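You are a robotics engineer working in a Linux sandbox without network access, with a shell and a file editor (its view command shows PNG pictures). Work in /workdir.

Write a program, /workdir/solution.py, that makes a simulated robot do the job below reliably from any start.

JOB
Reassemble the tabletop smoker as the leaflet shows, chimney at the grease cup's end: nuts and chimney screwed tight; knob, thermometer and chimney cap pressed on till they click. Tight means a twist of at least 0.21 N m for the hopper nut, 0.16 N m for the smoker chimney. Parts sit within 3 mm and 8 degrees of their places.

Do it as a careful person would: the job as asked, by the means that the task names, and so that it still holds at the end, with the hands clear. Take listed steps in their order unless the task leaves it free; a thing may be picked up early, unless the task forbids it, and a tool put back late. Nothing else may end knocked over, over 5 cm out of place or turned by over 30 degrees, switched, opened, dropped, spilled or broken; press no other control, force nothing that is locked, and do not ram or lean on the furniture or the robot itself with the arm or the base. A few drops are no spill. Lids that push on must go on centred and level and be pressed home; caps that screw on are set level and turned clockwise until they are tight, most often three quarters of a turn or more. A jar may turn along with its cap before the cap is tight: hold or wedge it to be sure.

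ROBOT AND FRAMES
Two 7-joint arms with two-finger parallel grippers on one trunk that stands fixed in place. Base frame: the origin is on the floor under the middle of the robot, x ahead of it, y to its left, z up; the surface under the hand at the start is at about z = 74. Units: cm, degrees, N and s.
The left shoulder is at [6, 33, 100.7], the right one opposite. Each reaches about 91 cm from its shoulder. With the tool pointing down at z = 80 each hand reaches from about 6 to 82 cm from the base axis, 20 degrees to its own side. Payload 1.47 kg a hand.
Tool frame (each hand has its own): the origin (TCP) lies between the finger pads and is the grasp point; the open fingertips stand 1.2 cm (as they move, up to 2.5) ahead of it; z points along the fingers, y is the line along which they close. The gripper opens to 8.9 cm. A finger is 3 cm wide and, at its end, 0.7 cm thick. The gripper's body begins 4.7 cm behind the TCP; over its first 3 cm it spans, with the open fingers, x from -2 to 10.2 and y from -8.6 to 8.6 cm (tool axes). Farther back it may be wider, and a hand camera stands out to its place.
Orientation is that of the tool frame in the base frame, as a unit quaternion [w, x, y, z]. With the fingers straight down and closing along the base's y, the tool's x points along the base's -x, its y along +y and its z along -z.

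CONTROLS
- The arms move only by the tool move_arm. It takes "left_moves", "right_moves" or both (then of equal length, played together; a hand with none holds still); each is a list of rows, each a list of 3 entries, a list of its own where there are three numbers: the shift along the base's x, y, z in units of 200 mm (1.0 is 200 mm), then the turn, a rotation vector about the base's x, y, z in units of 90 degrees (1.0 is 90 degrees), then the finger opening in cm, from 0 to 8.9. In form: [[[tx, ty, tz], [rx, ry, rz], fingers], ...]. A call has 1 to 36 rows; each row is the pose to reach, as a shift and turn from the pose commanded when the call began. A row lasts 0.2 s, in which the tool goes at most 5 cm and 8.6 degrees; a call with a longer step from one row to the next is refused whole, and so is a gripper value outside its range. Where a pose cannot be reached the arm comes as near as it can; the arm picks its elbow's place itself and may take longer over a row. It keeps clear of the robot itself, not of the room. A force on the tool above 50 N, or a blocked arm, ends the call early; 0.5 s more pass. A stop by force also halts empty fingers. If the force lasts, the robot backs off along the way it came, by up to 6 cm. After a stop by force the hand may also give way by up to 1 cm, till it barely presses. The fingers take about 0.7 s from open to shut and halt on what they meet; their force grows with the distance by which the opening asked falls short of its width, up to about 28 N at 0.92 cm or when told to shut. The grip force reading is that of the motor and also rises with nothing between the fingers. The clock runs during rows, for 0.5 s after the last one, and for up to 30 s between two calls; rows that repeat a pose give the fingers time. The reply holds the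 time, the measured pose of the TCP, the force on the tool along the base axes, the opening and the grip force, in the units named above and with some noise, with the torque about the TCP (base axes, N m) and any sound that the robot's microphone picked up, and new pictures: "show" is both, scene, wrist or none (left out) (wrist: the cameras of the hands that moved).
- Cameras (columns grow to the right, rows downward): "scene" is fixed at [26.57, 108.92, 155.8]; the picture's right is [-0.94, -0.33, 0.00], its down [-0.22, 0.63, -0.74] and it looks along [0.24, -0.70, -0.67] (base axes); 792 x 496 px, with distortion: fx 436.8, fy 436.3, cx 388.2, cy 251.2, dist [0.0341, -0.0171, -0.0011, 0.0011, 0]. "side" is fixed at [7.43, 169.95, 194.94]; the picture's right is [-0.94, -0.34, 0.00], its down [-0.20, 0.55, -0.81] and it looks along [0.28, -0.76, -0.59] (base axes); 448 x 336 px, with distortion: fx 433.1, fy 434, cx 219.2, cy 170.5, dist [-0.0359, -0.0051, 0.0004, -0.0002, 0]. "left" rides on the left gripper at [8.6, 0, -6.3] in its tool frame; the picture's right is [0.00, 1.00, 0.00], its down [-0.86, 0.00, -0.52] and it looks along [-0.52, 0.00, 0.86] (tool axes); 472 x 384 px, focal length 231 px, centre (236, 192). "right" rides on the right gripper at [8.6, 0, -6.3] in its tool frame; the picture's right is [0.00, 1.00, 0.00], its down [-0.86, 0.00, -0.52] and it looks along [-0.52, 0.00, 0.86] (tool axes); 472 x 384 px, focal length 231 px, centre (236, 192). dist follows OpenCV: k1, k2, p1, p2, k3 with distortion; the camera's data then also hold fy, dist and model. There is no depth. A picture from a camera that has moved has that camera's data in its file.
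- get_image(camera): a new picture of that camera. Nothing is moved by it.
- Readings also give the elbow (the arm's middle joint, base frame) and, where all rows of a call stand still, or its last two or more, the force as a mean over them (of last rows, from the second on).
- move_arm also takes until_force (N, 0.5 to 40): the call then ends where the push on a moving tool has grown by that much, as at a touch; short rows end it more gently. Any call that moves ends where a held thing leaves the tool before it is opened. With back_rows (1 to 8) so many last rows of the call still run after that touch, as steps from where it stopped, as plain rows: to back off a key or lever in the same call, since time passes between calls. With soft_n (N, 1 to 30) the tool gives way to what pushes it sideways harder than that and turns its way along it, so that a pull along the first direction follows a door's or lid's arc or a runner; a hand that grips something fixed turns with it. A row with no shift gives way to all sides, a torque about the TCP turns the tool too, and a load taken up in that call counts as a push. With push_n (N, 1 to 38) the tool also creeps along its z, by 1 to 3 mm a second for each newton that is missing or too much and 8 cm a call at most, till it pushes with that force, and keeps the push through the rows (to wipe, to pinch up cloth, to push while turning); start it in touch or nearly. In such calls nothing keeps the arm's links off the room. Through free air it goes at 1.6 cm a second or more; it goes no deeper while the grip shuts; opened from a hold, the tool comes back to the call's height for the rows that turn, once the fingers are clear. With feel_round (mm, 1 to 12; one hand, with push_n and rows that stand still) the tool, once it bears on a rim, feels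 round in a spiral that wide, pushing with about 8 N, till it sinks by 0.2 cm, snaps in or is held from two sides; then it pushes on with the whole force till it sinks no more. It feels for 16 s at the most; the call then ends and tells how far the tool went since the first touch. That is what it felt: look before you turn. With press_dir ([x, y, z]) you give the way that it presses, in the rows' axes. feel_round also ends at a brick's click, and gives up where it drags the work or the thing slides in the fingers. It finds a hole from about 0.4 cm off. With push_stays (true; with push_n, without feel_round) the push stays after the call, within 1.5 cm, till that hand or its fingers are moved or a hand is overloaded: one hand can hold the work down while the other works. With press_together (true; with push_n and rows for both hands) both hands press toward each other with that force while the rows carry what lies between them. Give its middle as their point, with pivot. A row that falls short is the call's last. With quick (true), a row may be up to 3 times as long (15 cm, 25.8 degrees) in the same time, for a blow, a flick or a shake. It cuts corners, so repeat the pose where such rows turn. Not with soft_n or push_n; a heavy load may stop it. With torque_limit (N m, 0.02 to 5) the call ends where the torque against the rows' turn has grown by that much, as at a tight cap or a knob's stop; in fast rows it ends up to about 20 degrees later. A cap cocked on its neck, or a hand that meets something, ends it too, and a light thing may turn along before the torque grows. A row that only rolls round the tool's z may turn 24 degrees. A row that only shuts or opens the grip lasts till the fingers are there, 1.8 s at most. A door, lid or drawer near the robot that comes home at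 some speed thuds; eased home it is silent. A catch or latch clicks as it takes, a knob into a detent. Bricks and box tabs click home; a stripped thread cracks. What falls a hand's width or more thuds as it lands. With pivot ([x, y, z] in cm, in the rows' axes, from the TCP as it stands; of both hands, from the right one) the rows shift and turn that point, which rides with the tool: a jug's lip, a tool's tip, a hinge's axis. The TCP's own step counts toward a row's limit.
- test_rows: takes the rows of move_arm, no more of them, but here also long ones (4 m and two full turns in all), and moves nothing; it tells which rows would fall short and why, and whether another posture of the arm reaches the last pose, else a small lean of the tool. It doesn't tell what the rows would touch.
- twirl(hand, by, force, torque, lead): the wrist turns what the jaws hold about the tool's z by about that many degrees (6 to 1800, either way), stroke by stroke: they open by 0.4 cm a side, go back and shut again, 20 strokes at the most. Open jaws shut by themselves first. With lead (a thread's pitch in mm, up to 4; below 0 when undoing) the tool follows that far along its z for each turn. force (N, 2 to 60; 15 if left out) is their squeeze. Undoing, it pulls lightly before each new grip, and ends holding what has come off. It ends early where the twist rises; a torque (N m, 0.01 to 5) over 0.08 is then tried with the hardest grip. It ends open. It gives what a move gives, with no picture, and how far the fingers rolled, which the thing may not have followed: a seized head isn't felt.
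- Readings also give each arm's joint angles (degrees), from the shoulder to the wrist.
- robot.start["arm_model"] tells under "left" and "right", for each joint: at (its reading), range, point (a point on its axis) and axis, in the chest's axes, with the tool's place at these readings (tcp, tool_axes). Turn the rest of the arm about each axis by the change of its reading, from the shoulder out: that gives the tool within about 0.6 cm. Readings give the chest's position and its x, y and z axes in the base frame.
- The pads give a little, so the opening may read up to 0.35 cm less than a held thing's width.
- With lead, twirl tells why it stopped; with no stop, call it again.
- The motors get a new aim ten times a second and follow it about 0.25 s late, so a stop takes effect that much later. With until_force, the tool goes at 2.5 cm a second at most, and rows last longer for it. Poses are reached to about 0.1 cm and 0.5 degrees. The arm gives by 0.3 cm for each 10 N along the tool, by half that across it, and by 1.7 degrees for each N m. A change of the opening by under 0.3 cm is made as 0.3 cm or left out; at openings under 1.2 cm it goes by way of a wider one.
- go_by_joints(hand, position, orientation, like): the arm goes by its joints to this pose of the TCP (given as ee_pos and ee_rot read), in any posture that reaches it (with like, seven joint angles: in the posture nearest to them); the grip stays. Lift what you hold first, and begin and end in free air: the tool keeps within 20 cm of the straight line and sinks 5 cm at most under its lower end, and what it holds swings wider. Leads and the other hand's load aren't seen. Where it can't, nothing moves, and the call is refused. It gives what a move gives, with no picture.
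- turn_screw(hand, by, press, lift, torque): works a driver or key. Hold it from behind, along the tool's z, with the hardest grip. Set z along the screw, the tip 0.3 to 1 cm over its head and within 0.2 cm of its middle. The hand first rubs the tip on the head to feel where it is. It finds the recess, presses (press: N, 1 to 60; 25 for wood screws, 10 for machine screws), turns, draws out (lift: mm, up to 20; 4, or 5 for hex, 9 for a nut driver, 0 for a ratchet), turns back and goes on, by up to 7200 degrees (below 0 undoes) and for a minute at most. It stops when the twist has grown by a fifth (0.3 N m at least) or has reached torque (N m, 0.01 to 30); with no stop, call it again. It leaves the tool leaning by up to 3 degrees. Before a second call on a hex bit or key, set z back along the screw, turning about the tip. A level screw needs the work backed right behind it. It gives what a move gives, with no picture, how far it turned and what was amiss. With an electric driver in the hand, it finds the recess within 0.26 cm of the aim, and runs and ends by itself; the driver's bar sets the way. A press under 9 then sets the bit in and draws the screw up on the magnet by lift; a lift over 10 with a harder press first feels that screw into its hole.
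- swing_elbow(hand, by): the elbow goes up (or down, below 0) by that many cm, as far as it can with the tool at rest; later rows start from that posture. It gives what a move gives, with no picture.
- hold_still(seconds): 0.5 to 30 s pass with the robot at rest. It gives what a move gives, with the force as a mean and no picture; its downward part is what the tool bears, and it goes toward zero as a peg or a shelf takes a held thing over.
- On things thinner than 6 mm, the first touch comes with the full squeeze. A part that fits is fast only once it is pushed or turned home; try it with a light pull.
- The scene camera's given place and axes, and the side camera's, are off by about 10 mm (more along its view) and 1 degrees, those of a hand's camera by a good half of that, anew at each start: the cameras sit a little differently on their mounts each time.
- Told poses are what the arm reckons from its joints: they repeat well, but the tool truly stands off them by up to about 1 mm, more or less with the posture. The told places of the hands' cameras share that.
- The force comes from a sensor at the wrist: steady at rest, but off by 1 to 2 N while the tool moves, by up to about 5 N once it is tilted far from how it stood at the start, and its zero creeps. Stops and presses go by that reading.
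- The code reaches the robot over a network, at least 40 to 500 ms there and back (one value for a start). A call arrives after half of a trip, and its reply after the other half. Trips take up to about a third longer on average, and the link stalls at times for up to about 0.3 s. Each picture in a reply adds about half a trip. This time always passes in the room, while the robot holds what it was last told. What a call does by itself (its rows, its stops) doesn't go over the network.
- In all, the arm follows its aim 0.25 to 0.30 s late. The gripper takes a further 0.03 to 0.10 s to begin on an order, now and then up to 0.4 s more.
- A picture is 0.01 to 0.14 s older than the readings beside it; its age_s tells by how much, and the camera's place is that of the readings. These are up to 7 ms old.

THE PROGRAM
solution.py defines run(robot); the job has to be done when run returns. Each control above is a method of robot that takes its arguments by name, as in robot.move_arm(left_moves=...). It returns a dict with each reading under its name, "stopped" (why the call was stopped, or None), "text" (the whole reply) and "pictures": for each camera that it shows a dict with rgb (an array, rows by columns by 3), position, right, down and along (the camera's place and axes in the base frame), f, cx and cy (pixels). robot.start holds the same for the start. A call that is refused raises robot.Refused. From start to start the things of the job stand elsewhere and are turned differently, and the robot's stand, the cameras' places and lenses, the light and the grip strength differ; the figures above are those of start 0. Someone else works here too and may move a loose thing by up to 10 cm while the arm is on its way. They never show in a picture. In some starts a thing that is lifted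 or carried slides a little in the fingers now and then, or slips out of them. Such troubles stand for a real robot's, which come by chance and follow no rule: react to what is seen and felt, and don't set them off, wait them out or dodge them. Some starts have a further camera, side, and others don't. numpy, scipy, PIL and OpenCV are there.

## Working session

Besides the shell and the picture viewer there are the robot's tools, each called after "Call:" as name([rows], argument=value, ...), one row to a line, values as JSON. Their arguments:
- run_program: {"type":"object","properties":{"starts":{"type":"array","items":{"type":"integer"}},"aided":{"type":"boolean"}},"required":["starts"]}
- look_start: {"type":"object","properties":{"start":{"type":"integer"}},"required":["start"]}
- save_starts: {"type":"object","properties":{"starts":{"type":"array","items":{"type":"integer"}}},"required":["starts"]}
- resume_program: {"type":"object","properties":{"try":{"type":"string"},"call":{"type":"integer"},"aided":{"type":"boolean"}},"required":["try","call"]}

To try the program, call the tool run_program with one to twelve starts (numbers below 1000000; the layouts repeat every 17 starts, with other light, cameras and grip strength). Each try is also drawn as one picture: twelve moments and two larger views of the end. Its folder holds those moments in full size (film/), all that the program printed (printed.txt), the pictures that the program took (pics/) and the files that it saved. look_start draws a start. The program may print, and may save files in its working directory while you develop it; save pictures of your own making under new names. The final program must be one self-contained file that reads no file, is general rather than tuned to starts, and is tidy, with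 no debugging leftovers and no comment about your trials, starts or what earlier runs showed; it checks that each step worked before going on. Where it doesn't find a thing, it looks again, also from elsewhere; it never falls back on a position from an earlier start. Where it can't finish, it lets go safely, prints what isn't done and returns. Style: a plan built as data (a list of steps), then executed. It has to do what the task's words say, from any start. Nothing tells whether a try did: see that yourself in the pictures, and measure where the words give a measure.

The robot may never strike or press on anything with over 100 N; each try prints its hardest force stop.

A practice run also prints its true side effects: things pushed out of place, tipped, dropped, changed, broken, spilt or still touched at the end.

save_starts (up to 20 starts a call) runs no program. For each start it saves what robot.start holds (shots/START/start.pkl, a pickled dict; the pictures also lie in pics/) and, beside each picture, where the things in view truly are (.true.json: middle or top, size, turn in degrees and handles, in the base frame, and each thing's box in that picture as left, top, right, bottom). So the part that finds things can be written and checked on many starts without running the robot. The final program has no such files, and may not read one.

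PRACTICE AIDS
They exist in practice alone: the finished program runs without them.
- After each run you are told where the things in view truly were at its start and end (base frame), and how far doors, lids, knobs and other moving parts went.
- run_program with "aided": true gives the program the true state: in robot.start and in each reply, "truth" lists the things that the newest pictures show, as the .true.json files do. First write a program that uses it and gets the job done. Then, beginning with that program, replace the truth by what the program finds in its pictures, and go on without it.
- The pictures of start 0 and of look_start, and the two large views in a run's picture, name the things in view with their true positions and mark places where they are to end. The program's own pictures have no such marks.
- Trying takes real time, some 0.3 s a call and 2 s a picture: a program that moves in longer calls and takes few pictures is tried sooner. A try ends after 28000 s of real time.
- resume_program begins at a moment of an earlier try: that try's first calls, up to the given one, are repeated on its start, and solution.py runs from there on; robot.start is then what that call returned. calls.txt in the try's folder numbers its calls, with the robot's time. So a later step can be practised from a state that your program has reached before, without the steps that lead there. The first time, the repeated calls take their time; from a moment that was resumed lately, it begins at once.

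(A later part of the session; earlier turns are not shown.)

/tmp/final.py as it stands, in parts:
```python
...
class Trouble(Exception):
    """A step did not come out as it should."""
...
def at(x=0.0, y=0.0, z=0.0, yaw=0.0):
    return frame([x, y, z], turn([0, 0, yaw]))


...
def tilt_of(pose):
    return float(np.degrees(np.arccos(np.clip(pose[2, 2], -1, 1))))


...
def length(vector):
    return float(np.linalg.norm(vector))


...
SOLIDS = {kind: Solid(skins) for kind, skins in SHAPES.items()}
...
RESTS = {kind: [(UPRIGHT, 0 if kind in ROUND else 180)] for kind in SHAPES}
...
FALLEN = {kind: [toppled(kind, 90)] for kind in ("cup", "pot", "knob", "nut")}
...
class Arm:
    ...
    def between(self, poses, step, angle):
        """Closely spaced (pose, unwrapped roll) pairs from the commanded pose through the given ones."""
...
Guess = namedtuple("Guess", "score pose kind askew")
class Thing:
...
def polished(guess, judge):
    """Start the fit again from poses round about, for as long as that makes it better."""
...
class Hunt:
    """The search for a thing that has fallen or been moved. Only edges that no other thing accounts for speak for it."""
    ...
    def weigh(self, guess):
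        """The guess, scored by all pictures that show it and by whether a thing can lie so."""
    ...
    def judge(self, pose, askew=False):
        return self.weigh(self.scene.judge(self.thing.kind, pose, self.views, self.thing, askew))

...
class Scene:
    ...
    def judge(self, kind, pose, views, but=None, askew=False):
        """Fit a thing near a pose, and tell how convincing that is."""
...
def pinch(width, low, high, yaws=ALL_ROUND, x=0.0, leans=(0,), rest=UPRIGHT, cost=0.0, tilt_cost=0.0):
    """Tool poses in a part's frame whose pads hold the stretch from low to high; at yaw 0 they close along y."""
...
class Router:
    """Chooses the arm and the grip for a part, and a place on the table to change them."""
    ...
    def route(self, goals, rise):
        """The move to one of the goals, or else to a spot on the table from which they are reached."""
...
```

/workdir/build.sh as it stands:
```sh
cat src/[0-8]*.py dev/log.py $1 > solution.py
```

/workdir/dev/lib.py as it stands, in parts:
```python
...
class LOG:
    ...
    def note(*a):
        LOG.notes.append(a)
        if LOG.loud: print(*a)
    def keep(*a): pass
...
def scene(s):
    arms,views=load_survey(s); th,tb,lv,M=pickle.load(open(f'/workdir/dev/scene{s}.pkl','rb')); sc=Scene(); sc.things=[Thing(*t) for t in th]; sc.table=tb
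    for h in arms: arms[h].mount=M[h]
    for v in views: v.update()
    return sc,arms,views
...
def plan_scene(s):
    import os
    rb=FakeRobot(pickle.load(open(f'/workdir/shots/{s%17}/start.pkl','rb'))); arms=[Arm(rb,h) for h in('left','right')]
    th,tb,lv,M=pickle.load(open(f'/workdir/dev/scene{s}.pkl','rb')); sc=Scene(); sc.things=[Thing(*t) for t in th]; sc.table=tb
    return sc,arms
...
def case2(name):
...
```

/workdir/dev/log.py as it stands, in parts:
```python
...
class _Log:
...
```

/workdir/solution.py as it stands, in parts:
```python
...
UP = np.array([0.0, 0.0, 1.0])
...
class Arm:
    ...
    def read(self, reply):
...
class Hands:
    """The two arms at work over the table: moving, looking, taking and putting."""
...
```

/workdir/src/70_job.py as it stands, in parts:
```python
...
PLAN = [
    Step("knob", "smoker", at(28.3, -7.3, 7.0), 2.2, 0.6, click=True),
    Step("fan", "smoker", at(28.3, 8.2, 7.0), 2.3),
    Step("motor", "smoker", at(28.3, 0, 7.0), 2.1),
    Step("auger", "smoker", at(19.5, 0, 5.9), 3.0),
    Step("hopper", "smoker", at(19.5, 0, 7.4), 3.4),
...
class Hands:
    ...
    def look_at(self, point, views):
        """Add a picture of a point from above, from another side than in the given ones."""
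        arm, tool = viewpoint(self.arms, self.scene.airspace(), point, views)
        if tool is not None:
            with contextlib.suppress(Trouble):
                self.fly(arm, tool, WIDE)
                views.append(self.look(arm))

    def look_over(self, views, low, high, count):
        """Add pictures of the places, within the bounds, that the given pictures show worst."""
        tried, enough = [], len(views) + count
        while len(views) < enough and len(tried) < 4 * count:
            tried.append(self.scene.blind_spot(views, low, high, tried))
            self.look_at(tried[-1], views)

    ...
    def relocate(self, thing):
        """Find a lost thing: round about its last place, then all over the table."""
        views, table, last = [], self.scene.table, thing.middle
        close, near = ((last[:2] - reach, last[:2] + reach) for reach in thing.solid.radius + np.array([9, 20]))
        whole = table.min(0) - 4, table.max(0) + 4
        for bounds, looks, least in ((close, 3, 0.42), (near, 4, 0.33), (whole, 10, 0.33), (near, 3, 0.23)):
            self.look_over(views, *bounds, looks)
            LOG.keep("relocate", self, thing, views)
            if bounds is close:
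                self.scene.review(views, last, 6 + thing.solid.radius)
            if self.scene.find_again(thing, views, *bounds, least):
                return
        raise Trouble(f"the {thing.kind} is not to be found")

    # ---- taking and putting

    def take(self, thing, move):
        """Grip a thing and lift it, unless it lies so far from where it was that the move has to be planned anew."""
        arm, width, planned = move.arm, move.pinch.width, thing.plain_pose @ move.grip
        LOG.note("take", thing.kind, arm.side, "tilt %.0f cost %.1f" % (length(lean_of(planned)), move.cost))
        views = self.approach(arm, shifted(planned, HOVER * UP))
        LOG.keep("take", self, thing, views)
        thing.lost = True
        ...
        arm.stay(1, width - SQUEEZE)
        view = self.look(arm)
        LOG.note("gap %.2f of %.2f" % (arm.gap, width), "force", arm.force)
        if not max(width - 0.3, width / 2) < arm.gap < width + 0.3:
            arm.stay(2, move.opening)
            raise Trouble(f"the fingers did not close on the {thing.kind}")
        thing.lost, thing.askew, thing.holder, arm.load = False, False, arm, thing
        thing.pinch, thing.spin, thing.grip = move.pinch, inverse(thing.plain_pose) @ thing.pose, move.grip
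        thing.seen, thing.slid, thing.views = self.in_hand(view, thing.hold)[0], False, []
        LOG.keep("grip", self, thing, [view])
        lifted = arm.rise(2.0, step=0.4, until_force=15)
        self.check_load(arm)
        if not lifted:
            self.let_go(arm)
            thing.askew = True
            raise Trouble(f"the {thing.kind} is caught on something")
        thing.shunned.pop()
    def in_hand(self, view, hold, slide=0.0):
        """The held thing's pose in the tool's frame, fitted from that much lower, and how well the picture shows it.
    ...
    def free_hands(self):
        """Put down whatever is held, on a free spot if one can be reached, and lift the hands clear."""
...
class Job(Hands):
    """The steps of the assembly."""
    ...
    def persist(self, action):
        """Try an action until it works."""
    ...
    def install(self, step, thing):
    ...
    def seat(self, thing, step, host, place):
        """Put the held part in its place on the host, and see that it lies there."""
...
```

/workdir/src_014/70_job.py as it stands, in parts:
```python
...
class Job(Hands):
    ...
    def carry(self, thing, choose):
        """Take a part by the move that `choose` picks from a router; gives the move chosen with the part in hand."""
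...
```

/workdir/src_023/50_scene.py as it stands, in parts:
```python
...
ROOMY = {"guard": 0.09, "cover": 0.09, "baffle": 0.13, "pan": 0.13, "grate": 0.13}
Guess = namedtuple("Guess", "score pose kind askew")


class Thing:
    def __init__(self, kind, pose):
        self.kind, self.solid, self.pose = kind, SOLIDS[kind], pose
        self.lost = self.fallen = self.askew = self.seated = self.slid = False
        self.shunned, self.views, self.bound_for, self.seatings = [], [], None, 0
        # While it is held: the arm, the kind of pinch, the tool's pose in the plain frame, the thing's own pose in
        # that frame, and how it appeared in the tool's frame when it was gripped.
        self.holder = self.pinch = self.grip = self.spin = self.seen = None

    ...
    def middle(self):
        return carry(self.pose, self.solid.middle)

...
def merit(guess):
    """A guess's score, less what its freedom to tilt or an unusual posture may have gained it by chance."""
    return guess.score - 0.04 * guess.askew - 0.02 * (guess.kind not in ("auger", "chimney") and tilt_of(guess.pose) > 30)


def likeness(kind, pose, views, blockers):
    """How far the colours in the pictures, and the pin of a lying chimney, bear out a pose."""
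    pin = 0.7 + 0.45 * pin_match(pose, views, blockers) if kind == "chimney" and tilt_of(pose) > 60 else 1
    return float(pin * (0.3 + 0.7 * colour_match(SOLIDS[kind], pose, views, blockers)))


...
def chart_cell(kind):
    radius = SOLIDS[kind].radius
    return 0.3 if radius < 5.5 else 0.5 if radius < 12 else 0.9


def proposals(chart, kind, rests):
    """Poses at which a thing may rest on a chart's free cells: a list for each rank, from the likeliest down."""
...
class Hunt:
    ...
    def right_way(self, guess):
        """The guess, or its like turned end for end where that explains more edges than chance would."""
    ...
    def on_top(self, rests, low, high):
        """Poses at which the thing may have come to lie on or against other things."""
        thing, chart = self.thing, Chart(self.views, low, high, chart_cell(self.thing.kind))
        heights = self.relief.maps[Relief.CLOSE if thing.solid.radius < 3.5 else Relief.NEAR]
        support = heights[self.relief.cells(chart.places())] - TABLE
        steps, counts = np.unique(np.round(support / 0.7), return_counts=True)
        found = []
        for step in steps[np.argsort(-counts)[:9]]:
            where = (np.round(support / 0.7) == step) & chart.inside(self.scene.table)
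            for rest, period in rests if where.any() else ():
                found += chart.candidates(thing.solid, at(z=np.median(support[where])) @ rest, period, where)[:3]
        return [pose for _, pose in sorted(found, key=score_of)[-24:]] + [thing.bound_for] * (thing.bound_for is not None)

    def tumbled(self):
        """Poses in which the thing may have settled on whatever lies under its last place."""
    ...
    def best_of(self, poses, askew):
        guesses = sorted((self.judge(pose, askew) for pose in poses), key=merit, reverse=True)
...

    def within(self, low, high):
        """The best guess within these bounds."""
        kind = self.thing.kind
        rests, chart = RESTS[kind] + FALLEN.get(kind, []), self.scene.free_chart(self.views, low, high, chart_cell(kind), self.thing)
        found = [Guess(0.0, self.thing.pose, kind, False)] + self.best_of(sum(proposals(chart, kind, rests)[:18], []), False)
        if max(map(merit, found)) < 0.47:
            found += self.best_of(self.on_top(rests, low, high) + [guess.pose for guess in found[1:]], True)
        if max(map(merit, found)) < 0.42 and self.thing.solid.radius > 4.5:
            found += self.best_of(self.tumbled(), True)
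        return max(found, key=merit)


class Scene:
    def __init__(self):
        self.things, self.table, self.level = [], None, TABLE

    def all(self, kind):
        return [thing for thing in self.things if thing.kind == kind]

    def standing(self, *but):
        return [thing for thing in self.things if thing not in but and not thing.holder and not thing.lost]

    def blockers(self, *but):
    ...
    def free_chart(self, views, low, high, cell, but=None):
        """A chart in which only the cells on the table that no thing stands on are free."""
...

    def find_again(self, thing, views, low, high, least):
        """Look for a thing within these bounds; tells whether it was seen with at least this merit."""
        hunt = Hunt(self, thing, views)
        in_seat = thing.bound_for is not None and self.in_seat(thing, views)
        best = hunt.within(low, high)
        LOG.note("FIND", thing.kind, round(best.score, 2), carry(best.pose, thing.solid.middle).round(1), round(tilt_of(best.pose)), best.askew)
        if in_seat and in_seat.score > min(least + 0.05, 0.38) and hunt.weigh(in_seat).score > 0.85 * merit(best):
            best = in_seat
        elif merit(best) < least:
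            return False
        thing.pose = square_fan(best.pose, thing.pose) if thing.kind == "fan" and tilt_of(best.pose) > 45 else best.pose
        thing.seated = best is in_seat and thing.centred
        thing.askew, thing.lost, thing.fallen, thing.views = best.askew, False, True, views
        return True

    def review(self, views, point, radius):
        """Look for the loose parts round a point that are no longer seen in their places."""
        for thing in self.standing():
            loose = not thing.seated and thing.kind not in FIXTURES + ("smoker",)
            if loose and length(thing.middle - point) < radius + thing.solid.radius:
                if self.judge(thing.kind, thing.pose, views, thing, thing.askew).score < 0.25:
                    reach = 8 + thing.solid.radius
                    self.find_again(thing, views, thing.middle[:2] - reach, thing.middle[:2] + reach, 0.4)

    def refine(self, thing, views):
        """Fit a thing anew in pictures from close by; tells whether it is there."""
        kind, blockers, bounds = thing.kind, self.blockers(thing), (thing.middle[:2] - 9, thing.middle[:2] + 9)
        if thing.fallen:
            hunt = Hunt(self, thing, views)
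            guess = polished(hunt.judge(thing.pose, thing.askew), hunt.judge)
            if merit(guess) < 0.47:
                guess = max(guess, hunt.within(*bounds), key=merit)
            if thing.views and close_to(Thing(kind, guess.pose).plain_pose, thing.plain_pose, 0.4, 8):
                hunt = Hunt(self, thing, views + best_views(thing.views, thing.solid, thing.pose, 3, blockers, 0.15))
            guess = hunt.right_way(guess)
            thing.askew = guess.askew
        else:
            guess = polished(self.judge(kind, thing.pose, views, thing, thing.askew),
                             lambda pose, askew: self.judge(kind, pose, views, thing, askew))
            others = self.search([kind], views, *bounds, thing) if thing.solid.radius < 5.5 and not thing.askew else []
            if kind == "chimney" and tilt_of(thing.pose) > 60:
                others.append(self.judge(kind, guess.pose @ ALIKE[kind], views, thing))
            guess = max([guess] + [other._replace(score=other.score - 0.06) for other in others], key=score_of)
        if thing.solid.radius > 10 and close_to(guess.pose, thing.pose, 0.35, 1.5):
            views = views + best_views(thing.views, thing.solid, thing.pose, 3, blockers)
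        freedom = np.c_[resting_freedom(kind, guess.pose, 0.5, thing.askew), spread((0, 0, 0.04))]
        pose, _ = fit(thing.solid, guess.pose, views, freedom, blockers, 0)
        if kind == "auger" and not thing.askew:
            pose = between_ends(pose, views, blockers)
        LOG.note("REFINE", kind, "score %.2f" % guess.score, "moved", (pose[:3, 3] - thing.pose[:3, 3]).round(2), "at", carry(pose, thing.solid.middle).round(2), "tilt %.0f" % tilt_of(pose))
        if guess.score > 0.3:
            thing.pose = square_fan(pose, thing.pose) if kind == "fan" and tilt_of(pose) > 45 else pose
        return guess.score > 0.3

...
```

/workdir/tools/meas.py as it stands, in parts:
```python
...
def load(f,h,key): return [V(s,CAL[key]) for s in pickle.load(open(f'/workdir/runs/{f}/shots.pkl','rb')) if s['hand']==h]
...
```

View /workdir/v/a.png

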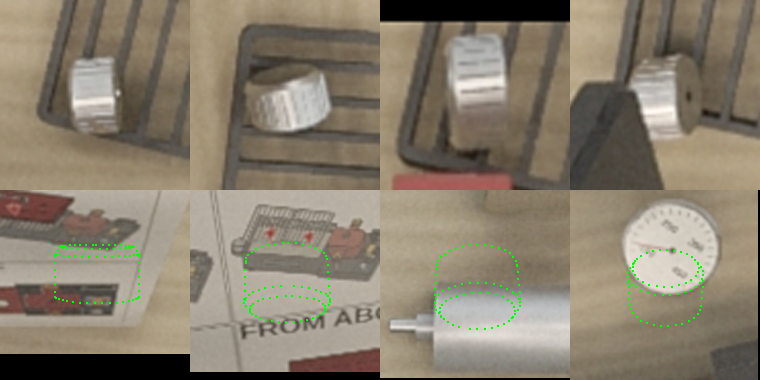

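```bash
cd /workdir; export OMP_NUM_THREADS=1 OPENBLAS_NUM_THREADS=1; cat > dev/y2.py <<'EOF'
from dev.lib import *
import sys
names=sorted(f[8:-4] for f in glob.glob('/tmp/c2/*.pkl'))
for nm in names[int(sys.argv[1])::2]:
    K=case2(nm); sc,th=K.scene,K.thing; th.lost=True
    for k,(p,vs) in enumerate(K.takes):
        if nm=='100_0' and k not in(0,4,9) or nm=='84_0' and k not in (0,3,6): continue
        st=K.stages[-1][1] if nm not in('100_0','84_0') else K.stages[{0:1,4:4,9:7}[k] if nm=='100_0' else {0:4,3:7,6:7}[k]][1]
        ask=tilt_of(p)>3 or p[2,3]>75 or nm in('100_0','84_0')
        g=Guess(0,p,th.kind,ask); h0=Hunt(sc,th,st); h=Hunt(sc,th,vs); ha=Hunt(sc,th,st+vs)
        ga=ha.judge(p,ask); gp=polished(ga,ha.judge)
        print(nm,th.kind,'T' if K.gripped is not None else 'F','a%d'%ask,'found %.2f same %.2f | all %.2f pol %.2f | fresh@all %.2f both %.2f| moved %.1f'%(h0.weigh(g).score,h.weigh(g).score,ga.score,gp.score,h.weigh(gp).score,min(h.weigh(gp).score,h0.weigh(gp).score),length((gp.pose-p)[:3,3])),flush=True)
EOF
(python -m dev.y2 0 > /tmp/y0.txt 2>&1 & python -m dev.y2 1 > /tmp/y1.txt 2>&1; wait); cat /tmp/y0.txt /tmp/y1.txt | sort -k3,3 -k6,6n
```

```text
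84_0 auger F a1 found 0.26 same 0.29 | all 0.11 pol 0.11 | fresh@all 0.10 both 0.10| moved 1.4
84_0 auger F a1 found 0.27 same 0.22 | all 0.31 pol 0.31 | fresh@all 0.32 both 0.27| moved 0.5
100_0 knob F a1 found 0.31 same 0.15 | all 0.22 pol 0.22 | fresh@all 0.16 both 0.16| moved 0.2
100_0 knob F a1 found 0.42 same 0.19 | all 0.28 pol 0.30 | fresh@all 0.31 both 0.23| moved 0.3
84_0 auger F a1 found 0.44 same 0.11 | all 0.08 pol 0.27 | fresh@all 0.29 both 0.09| moved 2.5
100_0 knob F a1 found 0.45 same 0.13 | all 0.22 pol 0.22 | fresh@all 0.16 both 0.16| moved 0.2
76_0 plate T a1 found 0.34 same 0.29 | all 0.39 pol 0.39 | fresh@all 0.40 both 0.35| moved 0.2
79_1 plate T a1 found 0.34 same 0.26 | all 0.35 pol 0.35 | fresh@all 0.36 both 0.31| moved 0.2
84_4 chimney T a1 found 0.37 same 0.29 | all 0.38 pol 0.38 | fresh@all 0.41 both 0.28| moved 0.2
70_0 hood T a0 found 0.46 same 0.42 | all 0.53 pol 0.53 | fresh@all 0.56 both 0.41| moved 0.1
103_2 chimney T a0 found 0.48 same 0.41 | all 0.47 pol 0.47 | fresh@all 0.46 both 0.45| moved 0.0
78_3 thermometer T a1 found 0.49 same 0.43 | all 0.50 pol 0.50 | fresh@all 0.50 both 0.47| moved 0.1
80_0 auger T a1 found 0.49 same 0.37 | all 0.44 pol 0.44 | fresh@all 0.41 both 0.41| moved 0.1
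92_0 auger T a1 found 0.49 same 0.32 | all 0.48 pol 0.48 | fresh@all 0.52 both 0.40| moved 0.4
69_0 motor T a1 found 0.51 same 0.45 | all 0.54 pol 0.54 | fresh@all 0.59 both 0.47| moved 0.2
80_1 chimney T a1 found 0.51 same 0.34 | all 0.53 pol 0.53 | fresh@all 0.49 both 0.49| moved 0.2
71_1 cup T a0 found 0.52 same 0.46 | all 0.52 pol 0.52 | fresh@all 0.53 both 0.50| moved 0.0
84_5 cap T a0 found 0.52 same 0.61 | all 0.57 pol 0.57 | fresh@all 0.59 both 0.53| moved 0.0
92_0 auger T a1 found 0.52 same 0.35 | all 0.46 pol 0.46 | fresh@all 0.44 both 0.44| moved 0.1
68_0 pot T a0 found 0.53 same 0.55 | all 0.56 pol 0.56 | fresh@all 0.56 both 0.53| moved 0.0
84_2 pot T a0 found 0.53 same 0.35 | all 0.43 pol 0.45 | fresh@all 0.37 both 0.37| moved 0.0
88_0 hopper T a0 found 0.53 same 0.50 | all 0.54 pol 0.54 | fresh@all 0.53 both 0.52| moved 0.0
94_1 chimney T a1 found 0.53 same 0.25 | all 0.39 pol 0.50 | fresh@all 0.51 both 0.41| moved 0.1
102_2 hood T a1 found 0.55 same 0.56 | all 0.58 pol 0.58 | fresh@all 0.59 both 0.52| moved 0.0
103_0 motor T a0 found 0.57 same 0.41 | all 0.55 pol 0.55 | fresh@all 0.56 both 0.51| moved 0.1
85_0 auger T a1 found 0.59 same 0.51 | all 0.58 pol 0.58 | fresh@all 0.56 both 0.56| moved 0.0
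72_0 cup T a0 found 0.60 same 0.50 | all 0.57 pol 0.57 | fresh@all 0.54 both 0.54| moved 0.0
81_2 baffle T a0 found 0.60 same 0.61 | all 0.63 pol 0.63 | fresh@all 0.63 both 0.59| moved 0.0
98_0 knob T a0 found 0.60 same 0.59 | all 0.64 pol 0.64 | fresh@all 0.64 both 0.61| moved 0.0
102_0 cover T a0 found 0.61 same 0.58 | all 0.64 pol 0.64 | fresh@all 0.65 both 0.58| moved 0.0
81_0 motor T a0 found 0.61 same 0.36 | all 0.56 pol 0.56 | fresh@all 0.55 both 0.53| moved 0.1
97_0 pot T a0 found 0.61 same 0.66 | all 0.65 pol 0.65 | fresh@all 0.69 both 0.61| moved 0.0
86_0 cover T a0 found 0.62 same 0.45 | all 0.62 pol 0.62 | fresh@all 0.64 both 0.57| moved 0.1
87_0 hood T a1 found 0.62 same 0.55 | all 0.62 pol 0.62 | fresh@all 0.62 both 0.57| moved 0.0
72_1 cup T a0 found 0.63 same 0.52 | all 0.60 pol 0.60 | fresh@all 0.56 both 0.56| moved 0.0
84_1 cover T a0 found 0.64 same 0.58 | all 0.63 pol 0.63 | fresh@all 0.61 both 0.61| moved 0.0
94_0 plate T a0 found 0.65 same 0.51 | all 0.66 pol 0.66 | fresh@all 0.67 both 0.60| moved 0.1
103_1 cover T a0 found 0.67 same 0.38 | all 0.62 pol 0.62 | fresh@all 0.69 both 0.51| moved 0.1
78_2 grate T a0 found 0.67 same 0.65 | all 0.67 pol 0.67 | fresh@all 0.66 both 0.66| moved 0.0
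79_0 nut T a0 found 0.68 same 0.55 | all 0.67 pol 0.67 | fresh@all 0.65 both 0.65| moved 0.0
80_2 cap T a0 found 0.69 same 0.69 | all 0.72 pol 0.72 | fresh@all 0.70 both 0.70| moved 0.0
96_1 grate T a0 found 0.70 same 0.70 | all 0.71 pol 0.71 | fresh@all 0.73 both 0.68| moved 0.0
102_1 grate T a0 found 0.71 same 0.67 | all 0.70 pol 0.70 | fresh@all 0.68 both 0.68| moved 0.1
96_0 grate T a0 found 0.71 same 0.63 | all 0.71 pol 0.71 | fresh@all 0.72 both 0.68| moved 0.0
71_0 guard T a0 found 0.72 same 0.71 | all 0.76 pol 0.76 | fresh@all 0.77 both 0.71| moved 0.0
73_0 nut T a0 found 0.72 same 0.58 | all 0.71 pol 0.71 | fresh@all 0.75 both 0.64| moved 0.1
81_1 nut T a0 found 0.73 same 0.69 | all 0.73 pol 0.73 | fresh@all 0.70 both 0.70| moved 0.0
78_0 guard T a0 found 0.75 same 0.68 | all 0.74 pol 0.74 | fresh@all 0.73 both 0.73| moved 0.0
84_3 grate T a0 found 0.76 same 0.69 | all 0.73 pol 0.73 | fresh@all 0.71 both 0.71| moved 0.1
```

```bash
cd /workdir; export OMP_NUM_THREADS=1 OPENBLAS_NUM_THREADS=1; python - <<'EOF'
from tools.ed import *
F='50_scene.py'
sub(F,'''Guess = namedtuple("Guess", "score pose kind askew")
''','''Guess = namedtuple("Guess", "score pose kind askew")
SURE = 0.47
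''')
sub(F,'''self.shunned, self.views, self.bound_for, self.seatings = [], [], None, 0''','''self.shunned, self.views, self.guesses, self.bound_for, self.seatings = [], [], [], None, 0''')
sub(F,'''def likeness(kind''','''def place_of(guess):
    return carry(guess.pose, SOLIDS[guess.kind].middle)


def likeness(kind''')
sub(F,'''        found = []
        for step in steps[np.argsort(-counts)[:9]]:''','''        found, count = [], 3 if length(high - low) < 50 else 8
        for step in steps[np.argsort(-counts)[:9]]:''')
sub(F,'''period, where)[:3]
        return [pose for _, pose in sorted(found, key=score_of)[-24:]]''','''period, where)[:count]
        return [pose for _, pose in sorted(found, key=score_of)[-8 * count:]]''')
between(F,'    def within(self, low, high):','\n\nclass Scene','''    def within(self, low, high):
        """The guesses within these bounds, together with the best of those made before; the best one first."""
        kind = self.thing.kind
        rests, chart = RESTS[kind] + FALLEN.get(kind, []), self.scene.free_chart(self.views, low, high, chart_cell(kind), self.thing)
        found = self.best_of(sum(proposals(chart, kind, rests)[:18], []), False)
        if all(merit(guess) < SURE for guess in found):
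            found += self.best_of(self.on_top(rests, low, high) + [guess.pose for guess in found], True)
        if all(merit(guess) < 0.42 for guess in found) and self.thing.solid.radius > 4.5:
            found += self.best_of(self.tumbled(), True)
        found += [self.judge(guess.pose, guess.askew) for guess in self.thing.guesses[-6:]]
        return sorted(found + [Guess(0.0, self.thing.pose, kind, False)], key=merit, reverse=True)
''')
sub(F,'''    def find_again(self, thing, views, low, high, least):
        """Look for a thing within these bounds; tells whether it was seen with at least this merit."""
        hunt = Hunt(self, thing, views)
        in_seat = thing.bound_for is not None and self.in_seat(thing, views)
        best = hunt.within(low, high)
''','''    def accept(self, thing, views, best, least):
        """Take a lost thing to be in its seat, or as the best guess has it; tells whether either has this much merit."""
        in_seat = thing.bound_for is not None and self.in_seat(thing, views)
''')
sub(F,'''and hunt.weigh(in_seat).score > 0.85 * merit(best):''','''and Hunt(self, thing, views).weigh(in_seat).score > 0.85 * merit(best):''')
sub(F,'''                    reach = 8 + thing.solid.radius
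                    self.find_again(thing, views, thing.middle[:2] - reach, thing.middle[:2] + reach, 0.4)
''','''                    reach = 8 + thing.solid.radius
                    guesses = Hunt(self, thing, views).within(thing.middle[:2] - reach, thing.middle[:2] + reach)
                    self.accept(thing, views, guesses[0], 0.4)
''')
sub(F,'''            if merit(guess) < 0.47:
                guess = max(guess, hunt.within(*bounds), key=merit)
''','''            if merit(guess) < SURE:
                near = 1.5 + thing.solid.radius / 3
                others = [other for other in hunt.within(*bounds) if merit(other) > SURE or length(place_of(other) - thing.middle) < near]
                guess = max([guess] + others, key=merit)
''')
F='70_job.py'
between(F,'        for bounds, looks, least in ((close, 3, 0.42)','    # ---- taking and putting','''        for bounds, looks, least in ((close, 3, 0.35), (near, 4, 0.31), (whole, 10, 0.3), (near, 3, 0.23)):
            self.look_over(views, *bounds, looks)
            LOG.keep("relocate", self, thing, views)
            if bounds is close:
                self.scene.review(views, last, 6 + thing.solid.radius)
            best = self.confirm(thing, views, Hunt(self.scene, thing, views).within(*bounds), least)
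            if self.scene.accept(thing, views, best, least):
                return
        raise Trouble(f"the {thing.kind} is not to be found")

    def confirm(self, thing, views, guesses, least):
        """The best of these guesses; those in doubt are judged again, with more pictures of their places."""
        checked, places = [], []
        for guess in guesses:
            beaten = any(merit(other) > merit(guess) + 0.03 for other in checked)
            seen = any(length(place - place_of(guess)) < 3 for place in places)
            if merit(guess) > SURE or beaten or merit(guess) < least - 0.06 or len(places) == 3 and not seen:
                break
            if not seen:
                places.append(place_of(guess))
                for _ in range(2):
                    self.look_at(places[-1], views)
            hunt = Hunt(self.scene, thing, views)
            checked.append(hunt.right_way(polished(hunt.judge(guess.pose, guess.askew), hunt.judge)))
            LOG.note("CONFIRM", "%.2f -> %.2f" % (guess.score, checked[-1].score), place_of(checked[-1]).round(1), round(tilt_of(checked[-1].pose)))
        thing.guesses += sorted(checked, key=merit)[-2:]
        return max(checked or guesses, key=merit)

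''')
sub(F,'''        thing.seen, thing.slid, thing.views = self.in_hand(view, thing.hold)[0], False, []''','''        thing.seen, thing.slid, thing.views, thing.guesses = self.in_hand(view, thing.hold)[0], False, [], []''')
EOF
sed -n '/def within/,/^class Scene/p;/def accept/,/def refine/p' src/50_scene.py; grep -n 'find_again\|\.within(' src/*.py | cut -c1-140
cat > dev/y3.py <<'EOF'
from dev.lib import *
K=case2('100_0'); sc,th=K.scene,K.thing; th.lost=True
last=th.middle
for n,r in((0,9),(1,20)):
    r+=th.solid.radius; t=time.time(); gs=Hunt(sc,th,K.stages[n][1]).within(last[:2]-r,last[:2]+r)
    print([(round(merit(g),2),place_of(g).round(1).tolist()) for g in gs],'%.0fs'%(time.time()-t))
    if n==0: g0=gs[0]
t=time.time(); gs=Hunt(sc,th,K.stages[4][1]).within(sc.table.min(0)-4,sc.table.max(0)+4); print([(round(merit(g),2),place_of(g).round(1).tolist()) for g in gs],'%.0fs'%(time.time()-t))
th.pose,th.askew,th.lost,th.fallen=g0.pose,True,False,True
arms=plan_scene(15)[1]; step=PLAN[0]; host=sc.all('smoker')[0]
m=Router(sc,arms,th).route([host.pose@step.seat@at(yaw=a) for a in range(0,360,20)],step.rise); print(m.cost,m.arm.side,m.pinch.width,m.goal[:3,3],tilt_of(m.goal))
EOF
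python -m dev.y3
```

```text
    def within(self, low, high):
        """The guesses within these bounds, together with the best of those made before; the best one first."""
        kind = self.thing.kind
        rests, chart = RESTS[kind] + FALLEN.get(kind, []), self.scene.free_chart(self.views, low, high, chart_cell(kind), self.thing)
        found = self.best_of(sum(proposals(chart, kind, rests)[:18], []), False)
        if all(merit(guess) < SURE for guess in found):
            found += self.best_of(self.on_top(rests, low, high) + [guess.pose for guess in found], True)
        if all(merit(guess) < 0.42 for guess in found) and self.thing.solid.radius > 4.5:
            found += self.best_of(self.tumbled(), True)
        found += [self.judge(guess.pose, guess.askew) for guess in self.thing.guesses[-6:]]
        return sorted(found + [Guess(0.0, self.thing.pose, kind, False)], key=merit, reverse=True)


class Scene:
    def accept(self, thing, views, best, least):
        """Take a lost thing to be in its seat, or as the best guess has it; tells whether either has this much merit."""
        in_seat = thing.bound_for is not None and self.in_seat(thing, views)
        LOG.note("FIND", thing.kind, round(best.score, 2), carry(best.pose, thing.solid.middle).round(1), round(tilt_of(best.pose)), best.askew)
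        if in_seat and in_seat.score > min(least + 0.05, 0.38) and Hunt(self, thing, views).weigh(in_seat).score > 0.85 * merit(best):
            best = in_seat
        elif merit(best) < least:
            return False
        thing.pose = square_fan(best.pose, thing.pose) if thing.kind == "fan" and tilt_of(best.pose) > 45 else best.pose
        thing.seated = best is in_seat and thing.centred
        thing.askew, thing.lost, thing.fallen, thing.views = best.askew, False, True, views
        return True

    def review(self, views, point, radius):
        """Look for the loose parts round a point that are no longer seen in their places."""
        for thing in self.standing():
            loose = not thing.seated and thing.kind not in FIXTURES + ("smoker",)
            if loose and length(thing.middle - point) < radius + thing.solid.radius:
                if self.judge(thing.kind, thing.pose, views, thing, thing.askew).score < 0.25:
                    reach = 8 + thing.solid.radius
                    guesses = Hunt(self, thing, views).within(thing.middle[:2] - reach, thing.middle[:2] + reach)
                    self.accept(thing, views, guesses[0], 0.4)

    def refine(self, thing, views):
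src/50_scene.py:387:                    guesses = Hunt(self, thing, views).within(thing.middle[:2] - reach, thing.middle[:2] + reach)
src/50_scene.py:398:                others = [other for other in hunt.within(*bounds) if merit(other) > SURE or length(place_of(other) - thi
src/70_job.py:174:            best = self.confirm(thing, views, Hunt(self.scene, thing, views).within(*bounds), least)
[(0.38, [66.7, -31.7, 76.0]), (0.38, [66.7, -31.7, 76.0]), (0.28, [66.7, -31.5, 76.2]), (0.25, [66.9, -31.9, 75.4]), (0.23, [66.1, -31.3, 75.5]), (0.23, [66.1, -31.3, 75.5]), (0.2, [65.1, -32.4, 75.5]), (0.16, [65.0, -32.6, 75.5]), (0.0, [67.9, -33.8, 74.9])] 30s
[(0.36, [84.4, -16.4, 83.7]), (0.36, [84.5, -16.5, 84.5]), (0.36, [84.4, -16.3, 84.5]), (0.34, [66.7, -31.6, 76.1]), (0.18, [79.1, -50.1, 75.5]), (0.14, [76.6, -50.0, 75.5]), (0.12, [81.8, -50.1, 75.5]), (0.1, [81.8, -50.1, 75.5]), (0.0, [67.9, -33.8, 74.9])] 25s
[(0.39, [30.3, 55.5, 79.3]), (0.37, [66.8, -31.6, 76.1]), (0.36, [66.8, -31.6, 76.1]), (0.31, [66.8, -31.7, 76.0]), (0.24, [76.1, -65.7, 74.9]), (0.22, [33.8, -65.3, 74.9]), (0.18, [69.7, -64.8, 75.5]), (0.14, [30.3, -65.3, 74.9]), (0.0, [67.9, -33.8, 74.9])] 24s
15.922370549923176 right 2.95 [ 45.56914661 -58.63847108  74.98489581] 40.00000000000001
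```

```bash
cd /workdir; head -c 1500 dev/x_flip.py; echo; head -c 1200 dev/drop.py; echo; grep -n -B3 -A2 'TROUBLE the knob slipped' runs/023_start100/log.txt | cut -c1-200; sed -n 55,66p runs/023_start100/calls.txt | cut -c1-150
```

```text
def run(robot):
    global LOG
    LOG=_Log(robot); np.set_printoptions(suppress=True,linewidth=200)
    job=Job(LOG); L,R=job.arms; job.scene.table=np.array([[30,-65],[110,-65],[110,70],[30,70]],np.float32)
    job.scene.things=[Thing('smoker',at(65,19,74+6,-90))]
    def go(arm,pose,tag):
        try: job.fly(arm,pose)
        except Trouble as t: print('   trouble',t)
        print(tag,arm.pose[:3,3].round(),arm.joints,arm.tangled)
    g=np.array([[0.6167943572175658, 0.08406777898435516, 0.7826220859656385, 84.38], [0.05616584372756417, -0.9964462629765396, 0.06277135491973594, -42.75], [0.7851179012753056, 0.005239612268692118, -0.6193241700114192, 79.48], [0.0, 0.0, 0.0, 1.0]]); h=np.array([[-0.0002248505361891923, 0.9999999333079732, -0.00028779556228839567, 64.94832383313614], [0.6156614342677612, 0.00036521781076154805, 0.7880107010512698, 24.68523835232971], [0.788010753605304, -1.8109073669673084e-16, -0.6156614753274728, 92.45948859543968], [0.0, 0.0, 0.0, 1.0]])
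    def force(arm,like):
        arm.read(LOG.go_by_joints(hand=arm.side,position=arm.reply[arm.side+'_ee_pos'],orientation=arm.reply[arm.side+'_ee_rot'],like=like)); print('forced',arm.joints,arm.tangled)
    go(R,shifted(h,[-22,-28,14]),'mid')
    force(R,[10.6,23.3,23.1,97.7,-146,-32.5,117.7])
    go(R,frame([50,-30,100],tool_axes(180)),'next')
    go(R,frame([40,-40,108],tool_axes(120)),'next')
    force(R,[0,0,0,120,170,-70,-120])
    go(R,frame([50,-30,100],tool_axes(180)),'next')
    go(L,frame([30


# ---- practice only: let parts go on purpose
_NAMES={'pellet auger':'auger','auger motor':'motor','draft fan':'fan','small pellet hopper':'hopper','hopper guard':'guard','hopper cover':'cover','fire pot':'pot','burn plate':'plate','heat baffle':'baffle','small drip pan':'pan','half grate':'grate','grease cup':'cup','smoker hood':'hood','control knob':'knob','hopper nut':'nut'}
class _Over(BaseException): pass
_D={}
_travel=Hands.travel
def _t(self,arm,goal,opening=None):
    if arm.reply['time_s']>3000: raise _Over
    if 'rng' not in _D: _D['rng']=np.random.default_rng(int(abs(arm.mount[0,3])*1e6))
    th=arm.load
    if th and not hasattr(th,'dropped') and length((goal-arm.pose)[:2,3])>3 and _D['rng'].random()<(0.3 if th.kind not in('grate','pan','cover','hood') else 0.2):
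        th.dropped=True; _D['watch']=th.kind
        path=flight(arm,goal,max(arm.opening,arm.gap),self.scene,2.8,6.0); k=int(_D['rng'].integers(1,len(path)+1)); old=arm.opening
        arm.move(path[:k],step=4.2,angle=7.2); self.check_load(arm)
        LOG.note('DROP',th.kind,'row %d/%d'%(k,len(path)),carry(arm.pose@th.hold,th.solid.middle).round(1),'smoker',self.scene.all('smoker')[0].pose[:2,3].round(1))

60-# gap 2.92 of 2.95 force [-0.16 -0.35 -0.06]
61-52 [486] move_arm {'right_moves': 5, 'until_force': 15} time_s: 129.0 | ee_pos: [31.93, -58.11, 78.87] | wrist_force: [-0.1, -0.5, -0.4] | wrist_torque: [0.08, -0.02, 0.0] | opening: 2.92 | gripper
62-53 [501] move_arm {'right_moves': 36, 'quick': False} time_s: 135.9 | ee_pos: [67.91, -33.76, 83.38] | wrist_force: [0.0, -0.5, -0.2] | wrist_torque: [0.07, -0.01, 0.01] | opening: 1.59 | gripper_f
63:# TROUBLE the knob slipped out of the fingers
64-54 [504] move_arm {'right_moves': 6} time_s: 138.1 | ee_pos: [67.87, -33.75, 89.37] | wrist_force: [-0.2, -0.4, 0.2] | wrist_torque: [0.06, -0.04, 0.0] | opening: 1.59 | gripper_force: 0.0 | joint 
65-55 [507] move_arm {'right_moves': 3, 'quick': True} time_s: 139.9 | ee_pos: [62.26, -35.25, 91.11] | wrist_force: [0.2, -0.6, -0.7] | wrist_torque: [0.08, -0.07, 0.07] | opening: 8.88 | gripper_for
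55 139.9 s move_arm
56 141.2 s move_arm
57 144.0 s move_arm
58 145.2 s move_arm
59 147.8 s move_arm
60 149.1 s move_arm
61 181.9 s move_arm
62 183.9 s move_arm
63 187.6 s move_arm
64 189.6 s move_arm
65 191.7 s move_arm
66 192.9 s move_arm
```

```bash
cd /workdir; export OMP_NUM_THREADS=1; cat dev/drop.py | tail -n +16; cat > dev/mkres.py <<'EOF'
import pickle,base64,sys
c=pickle.load(open(f'/tmp/c2/{sys.argv[1]}.pkl','rb')); d=dict(c['first']); d['views']=None
open('dev/x_res.py','w').write('''
def run(robot):
    import base64
    global LOG
    LOG=_Log(robot); np.set_printoptions(suppress=True,linewidth=200)
    d=_pk.loads(base64.b64decode(%r)); job=Job(LOG); sc=job.scene; sc.table=d['table']; sc.level=d['level']
    for a in job.arms: a.mount,a.wood=d['arms'][a.side]; a.opening=a.gap
    for (kd,p,f),(lost,askew,h) in zip(d['things'],d['flags']): t=Thing(kd,p); t.seated=f; t.lost=lost; t.askew=askew; sc.things.append(t)
    th=sc.things[d['thing']]; job.free_hands()
    job.persist(lambda: job.install([s for s in PLAN if s.kind==th.kind][0],th))
'''%base64.b64encode(pickle.dumps(d)))
EOF
python dev/mkres.py 100_0; sh build.sh dev/x_res.py
```

```text
        LOG.note('DROP',th.kind,'row %d/%d'%(k,len(path)),carry(arm.pose@th.hold,th.solid.middle).round(1),'smoker',self.scene.all('smoker')[0].pose[:2,3].round(1))
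        arm.stay(3,arm.gap+0.8); arm.stay(3,old); self.check_load(arm)
    _travel(self,arm,goal,opening)
Hands.travel=_t
_look=Hands.look
def _l(self,arm):
    v=_look(self,arm); tr=arm.reply.get('truth') or []
    for o in (tr.get('things',[]) if isinstance(tr,dict) else tr):
        if _NAMES.get(o.get('name'))==_D.get('watch'):
            s=str((_D['watch'],o['centre'],o.get('yaw'),o.get('tilt')))
            if s not in _D and not arm.load: _D[s]=1; LOG.note('TRUTH',s)
    return v
Hands.look=_l
_install=Job.install
def _i(self,step,thing):
    need='hopper' if step.kind=='nut' else step.host
    if need!='smoker' and not self.scene.all(need)[0].seated: print('SKIP',step.kind); return
    _install(self,step,thing); LOG.note('DONE',step.kind,self.arms[0].reply['time_s'],self.arms[1].reply['time_s'])
Job.install=_i
_run2=run
def run(robot):
    try: _run2(robot)
    except _Over: print('TIME CAP')
```

Call:
resume_program(try="023_start100", call=53, aided=true)

```text
start 100: the program ran to its end; ended at 306 s after 55 calls; force stops 0; side effects: none; picture: runs/024_start100/film.png
truly, at the start (base frame, cm): pellet auger middle [32.3, -19.9, 75.6], turned -133.0 degrees; auger motor middle [36.4, 18.9, 76.3], turned 64.0 degrees; draft fan middle [39.7, 2.6, 76.8], turned 171.0 degrees; small pellet hopper middle [50.1, -30.7, 78.5], turned -91.0 degrees; hopper guard middle [54.4, -47.9, 75.2], turned -87.0 degrees; hopper cover middle [38.8, -47.1, 75.5], turned 145.0 degrees; fire pot middle [37.2, 33.4, 75.8], turned 25.0 degrees; burn plate middle [39.0, -5.3, 76.0], turned 128.0 degrees; heat baffle middle [39.3, 48.9, 77.1], turned -89.0 degrees; small drip pan middle [59.0, 54.8, 74.9], turned -90.0 degrees; half grate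 middle [72.6, -37.0, 75.2], turned -104.0 degrees; half grate middle [76.0, -55.3, 75.2], turned 87.0 degrees; grease cup middle [31.6, 4.5, 76.4], turned 29.0 degrees; smoker hood middle [84.4, 42.5, 79.5], turned -60.0 degrees; control knob middle [32.0, -58.1, 74.9], turned -118.0 degrees; hopper nut middle [29.1, -31.0, 74.7], turned 100.0 degrees
truly, at the end (base frame, cm): pellet auger middle [32.3, -19.9, 75.6], turned -133.0 degrees; auger motor middle [36.4, 18.9, 76.3], turned 64.0 degrees; draft fan middle [39.7, 2.6, 76.8], turned 171.0 degrees; small pellet hopper middle [50.1, -30.7, 78.5], turned -91.0 degrees; hopper guard middle [54.4, -47.9, 75.2], turned -87.0 degrees; hopper cover middle [38.8, -47.1, 75.5], turned 145.0 degrees; fire pot middle [37.2, 33.4, 75.8], turned 25.0 degrees; burn plate middle [39.0, -5.3, 76.0], turned 128.0 degrees; heat baffle middle [39.3, 48.9, 77.1], turned -89.0 degrees; small drip pan middle [59.0, 54.8, 74.9], turned -90.0 degrees; half grate middle [72.6, -37.0, 75.2], turned -104.0 degrees; half grate middle [76.0, -55.3, 75.2], turned 87.0 degrees; grease cup middle [31.6, 4.5, 76.4], turned 29.0 degrees; smoker hood middle [84.4, 42.5, 79.5], turned -60.0 degrees; control knob middle [47.7, -19.3, 81.9], turned -136.0 degrees; hopper nut middle [29.1, -31.0, 74.7], turned 100.0 degrees
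```

```bash
cd /workdir; python - <<'EOF'
s=open('dev/drop.py').read()
s=s.replace("if arm.reply['time_s']>3000: raise _Over","if _time.time()-LOG._t0>3350: raise _Over")
s=s.replace("(0.3 if th.kind not in('grate','pan','cover','hood') else 0.2)","(0.36 if th.kind not in('grate','pan','cover','hood','guard') else 0.2)")
s+='''
_screw=Job.screw
def _s(self,thing,seat,thread):
    if thing.kind!='nut': _screw(self,thing,seat,thread)
Job.screw=_s
_persist=Job.persist
def _p(self,action):
    try: _persist(self,action)
    except Trouble as t:
        print('GAVE UP',t); LOG.note('GAVEUP',t); self.free_hands()
Job.persist=_p
ATTEMPTS=3
_rel=Hands.relocate
def _r(self,thing):
    thing.hunts=getattr(thing,'hunts',0)+1
    if thing.hunts>4: raise Trouble('too many hunts for the '+thing.kind)
    _rel(self,thing)
Hands.relocate=_r
'''
open('dev/drop2.py','w').write(s)
EOF
sh build.sh dev/drop2.py; python -c "import ast;ast.parse(open('solution.py').read())"; rm -rf src_025; cp -r src src_025
```

```text
(no output)
```

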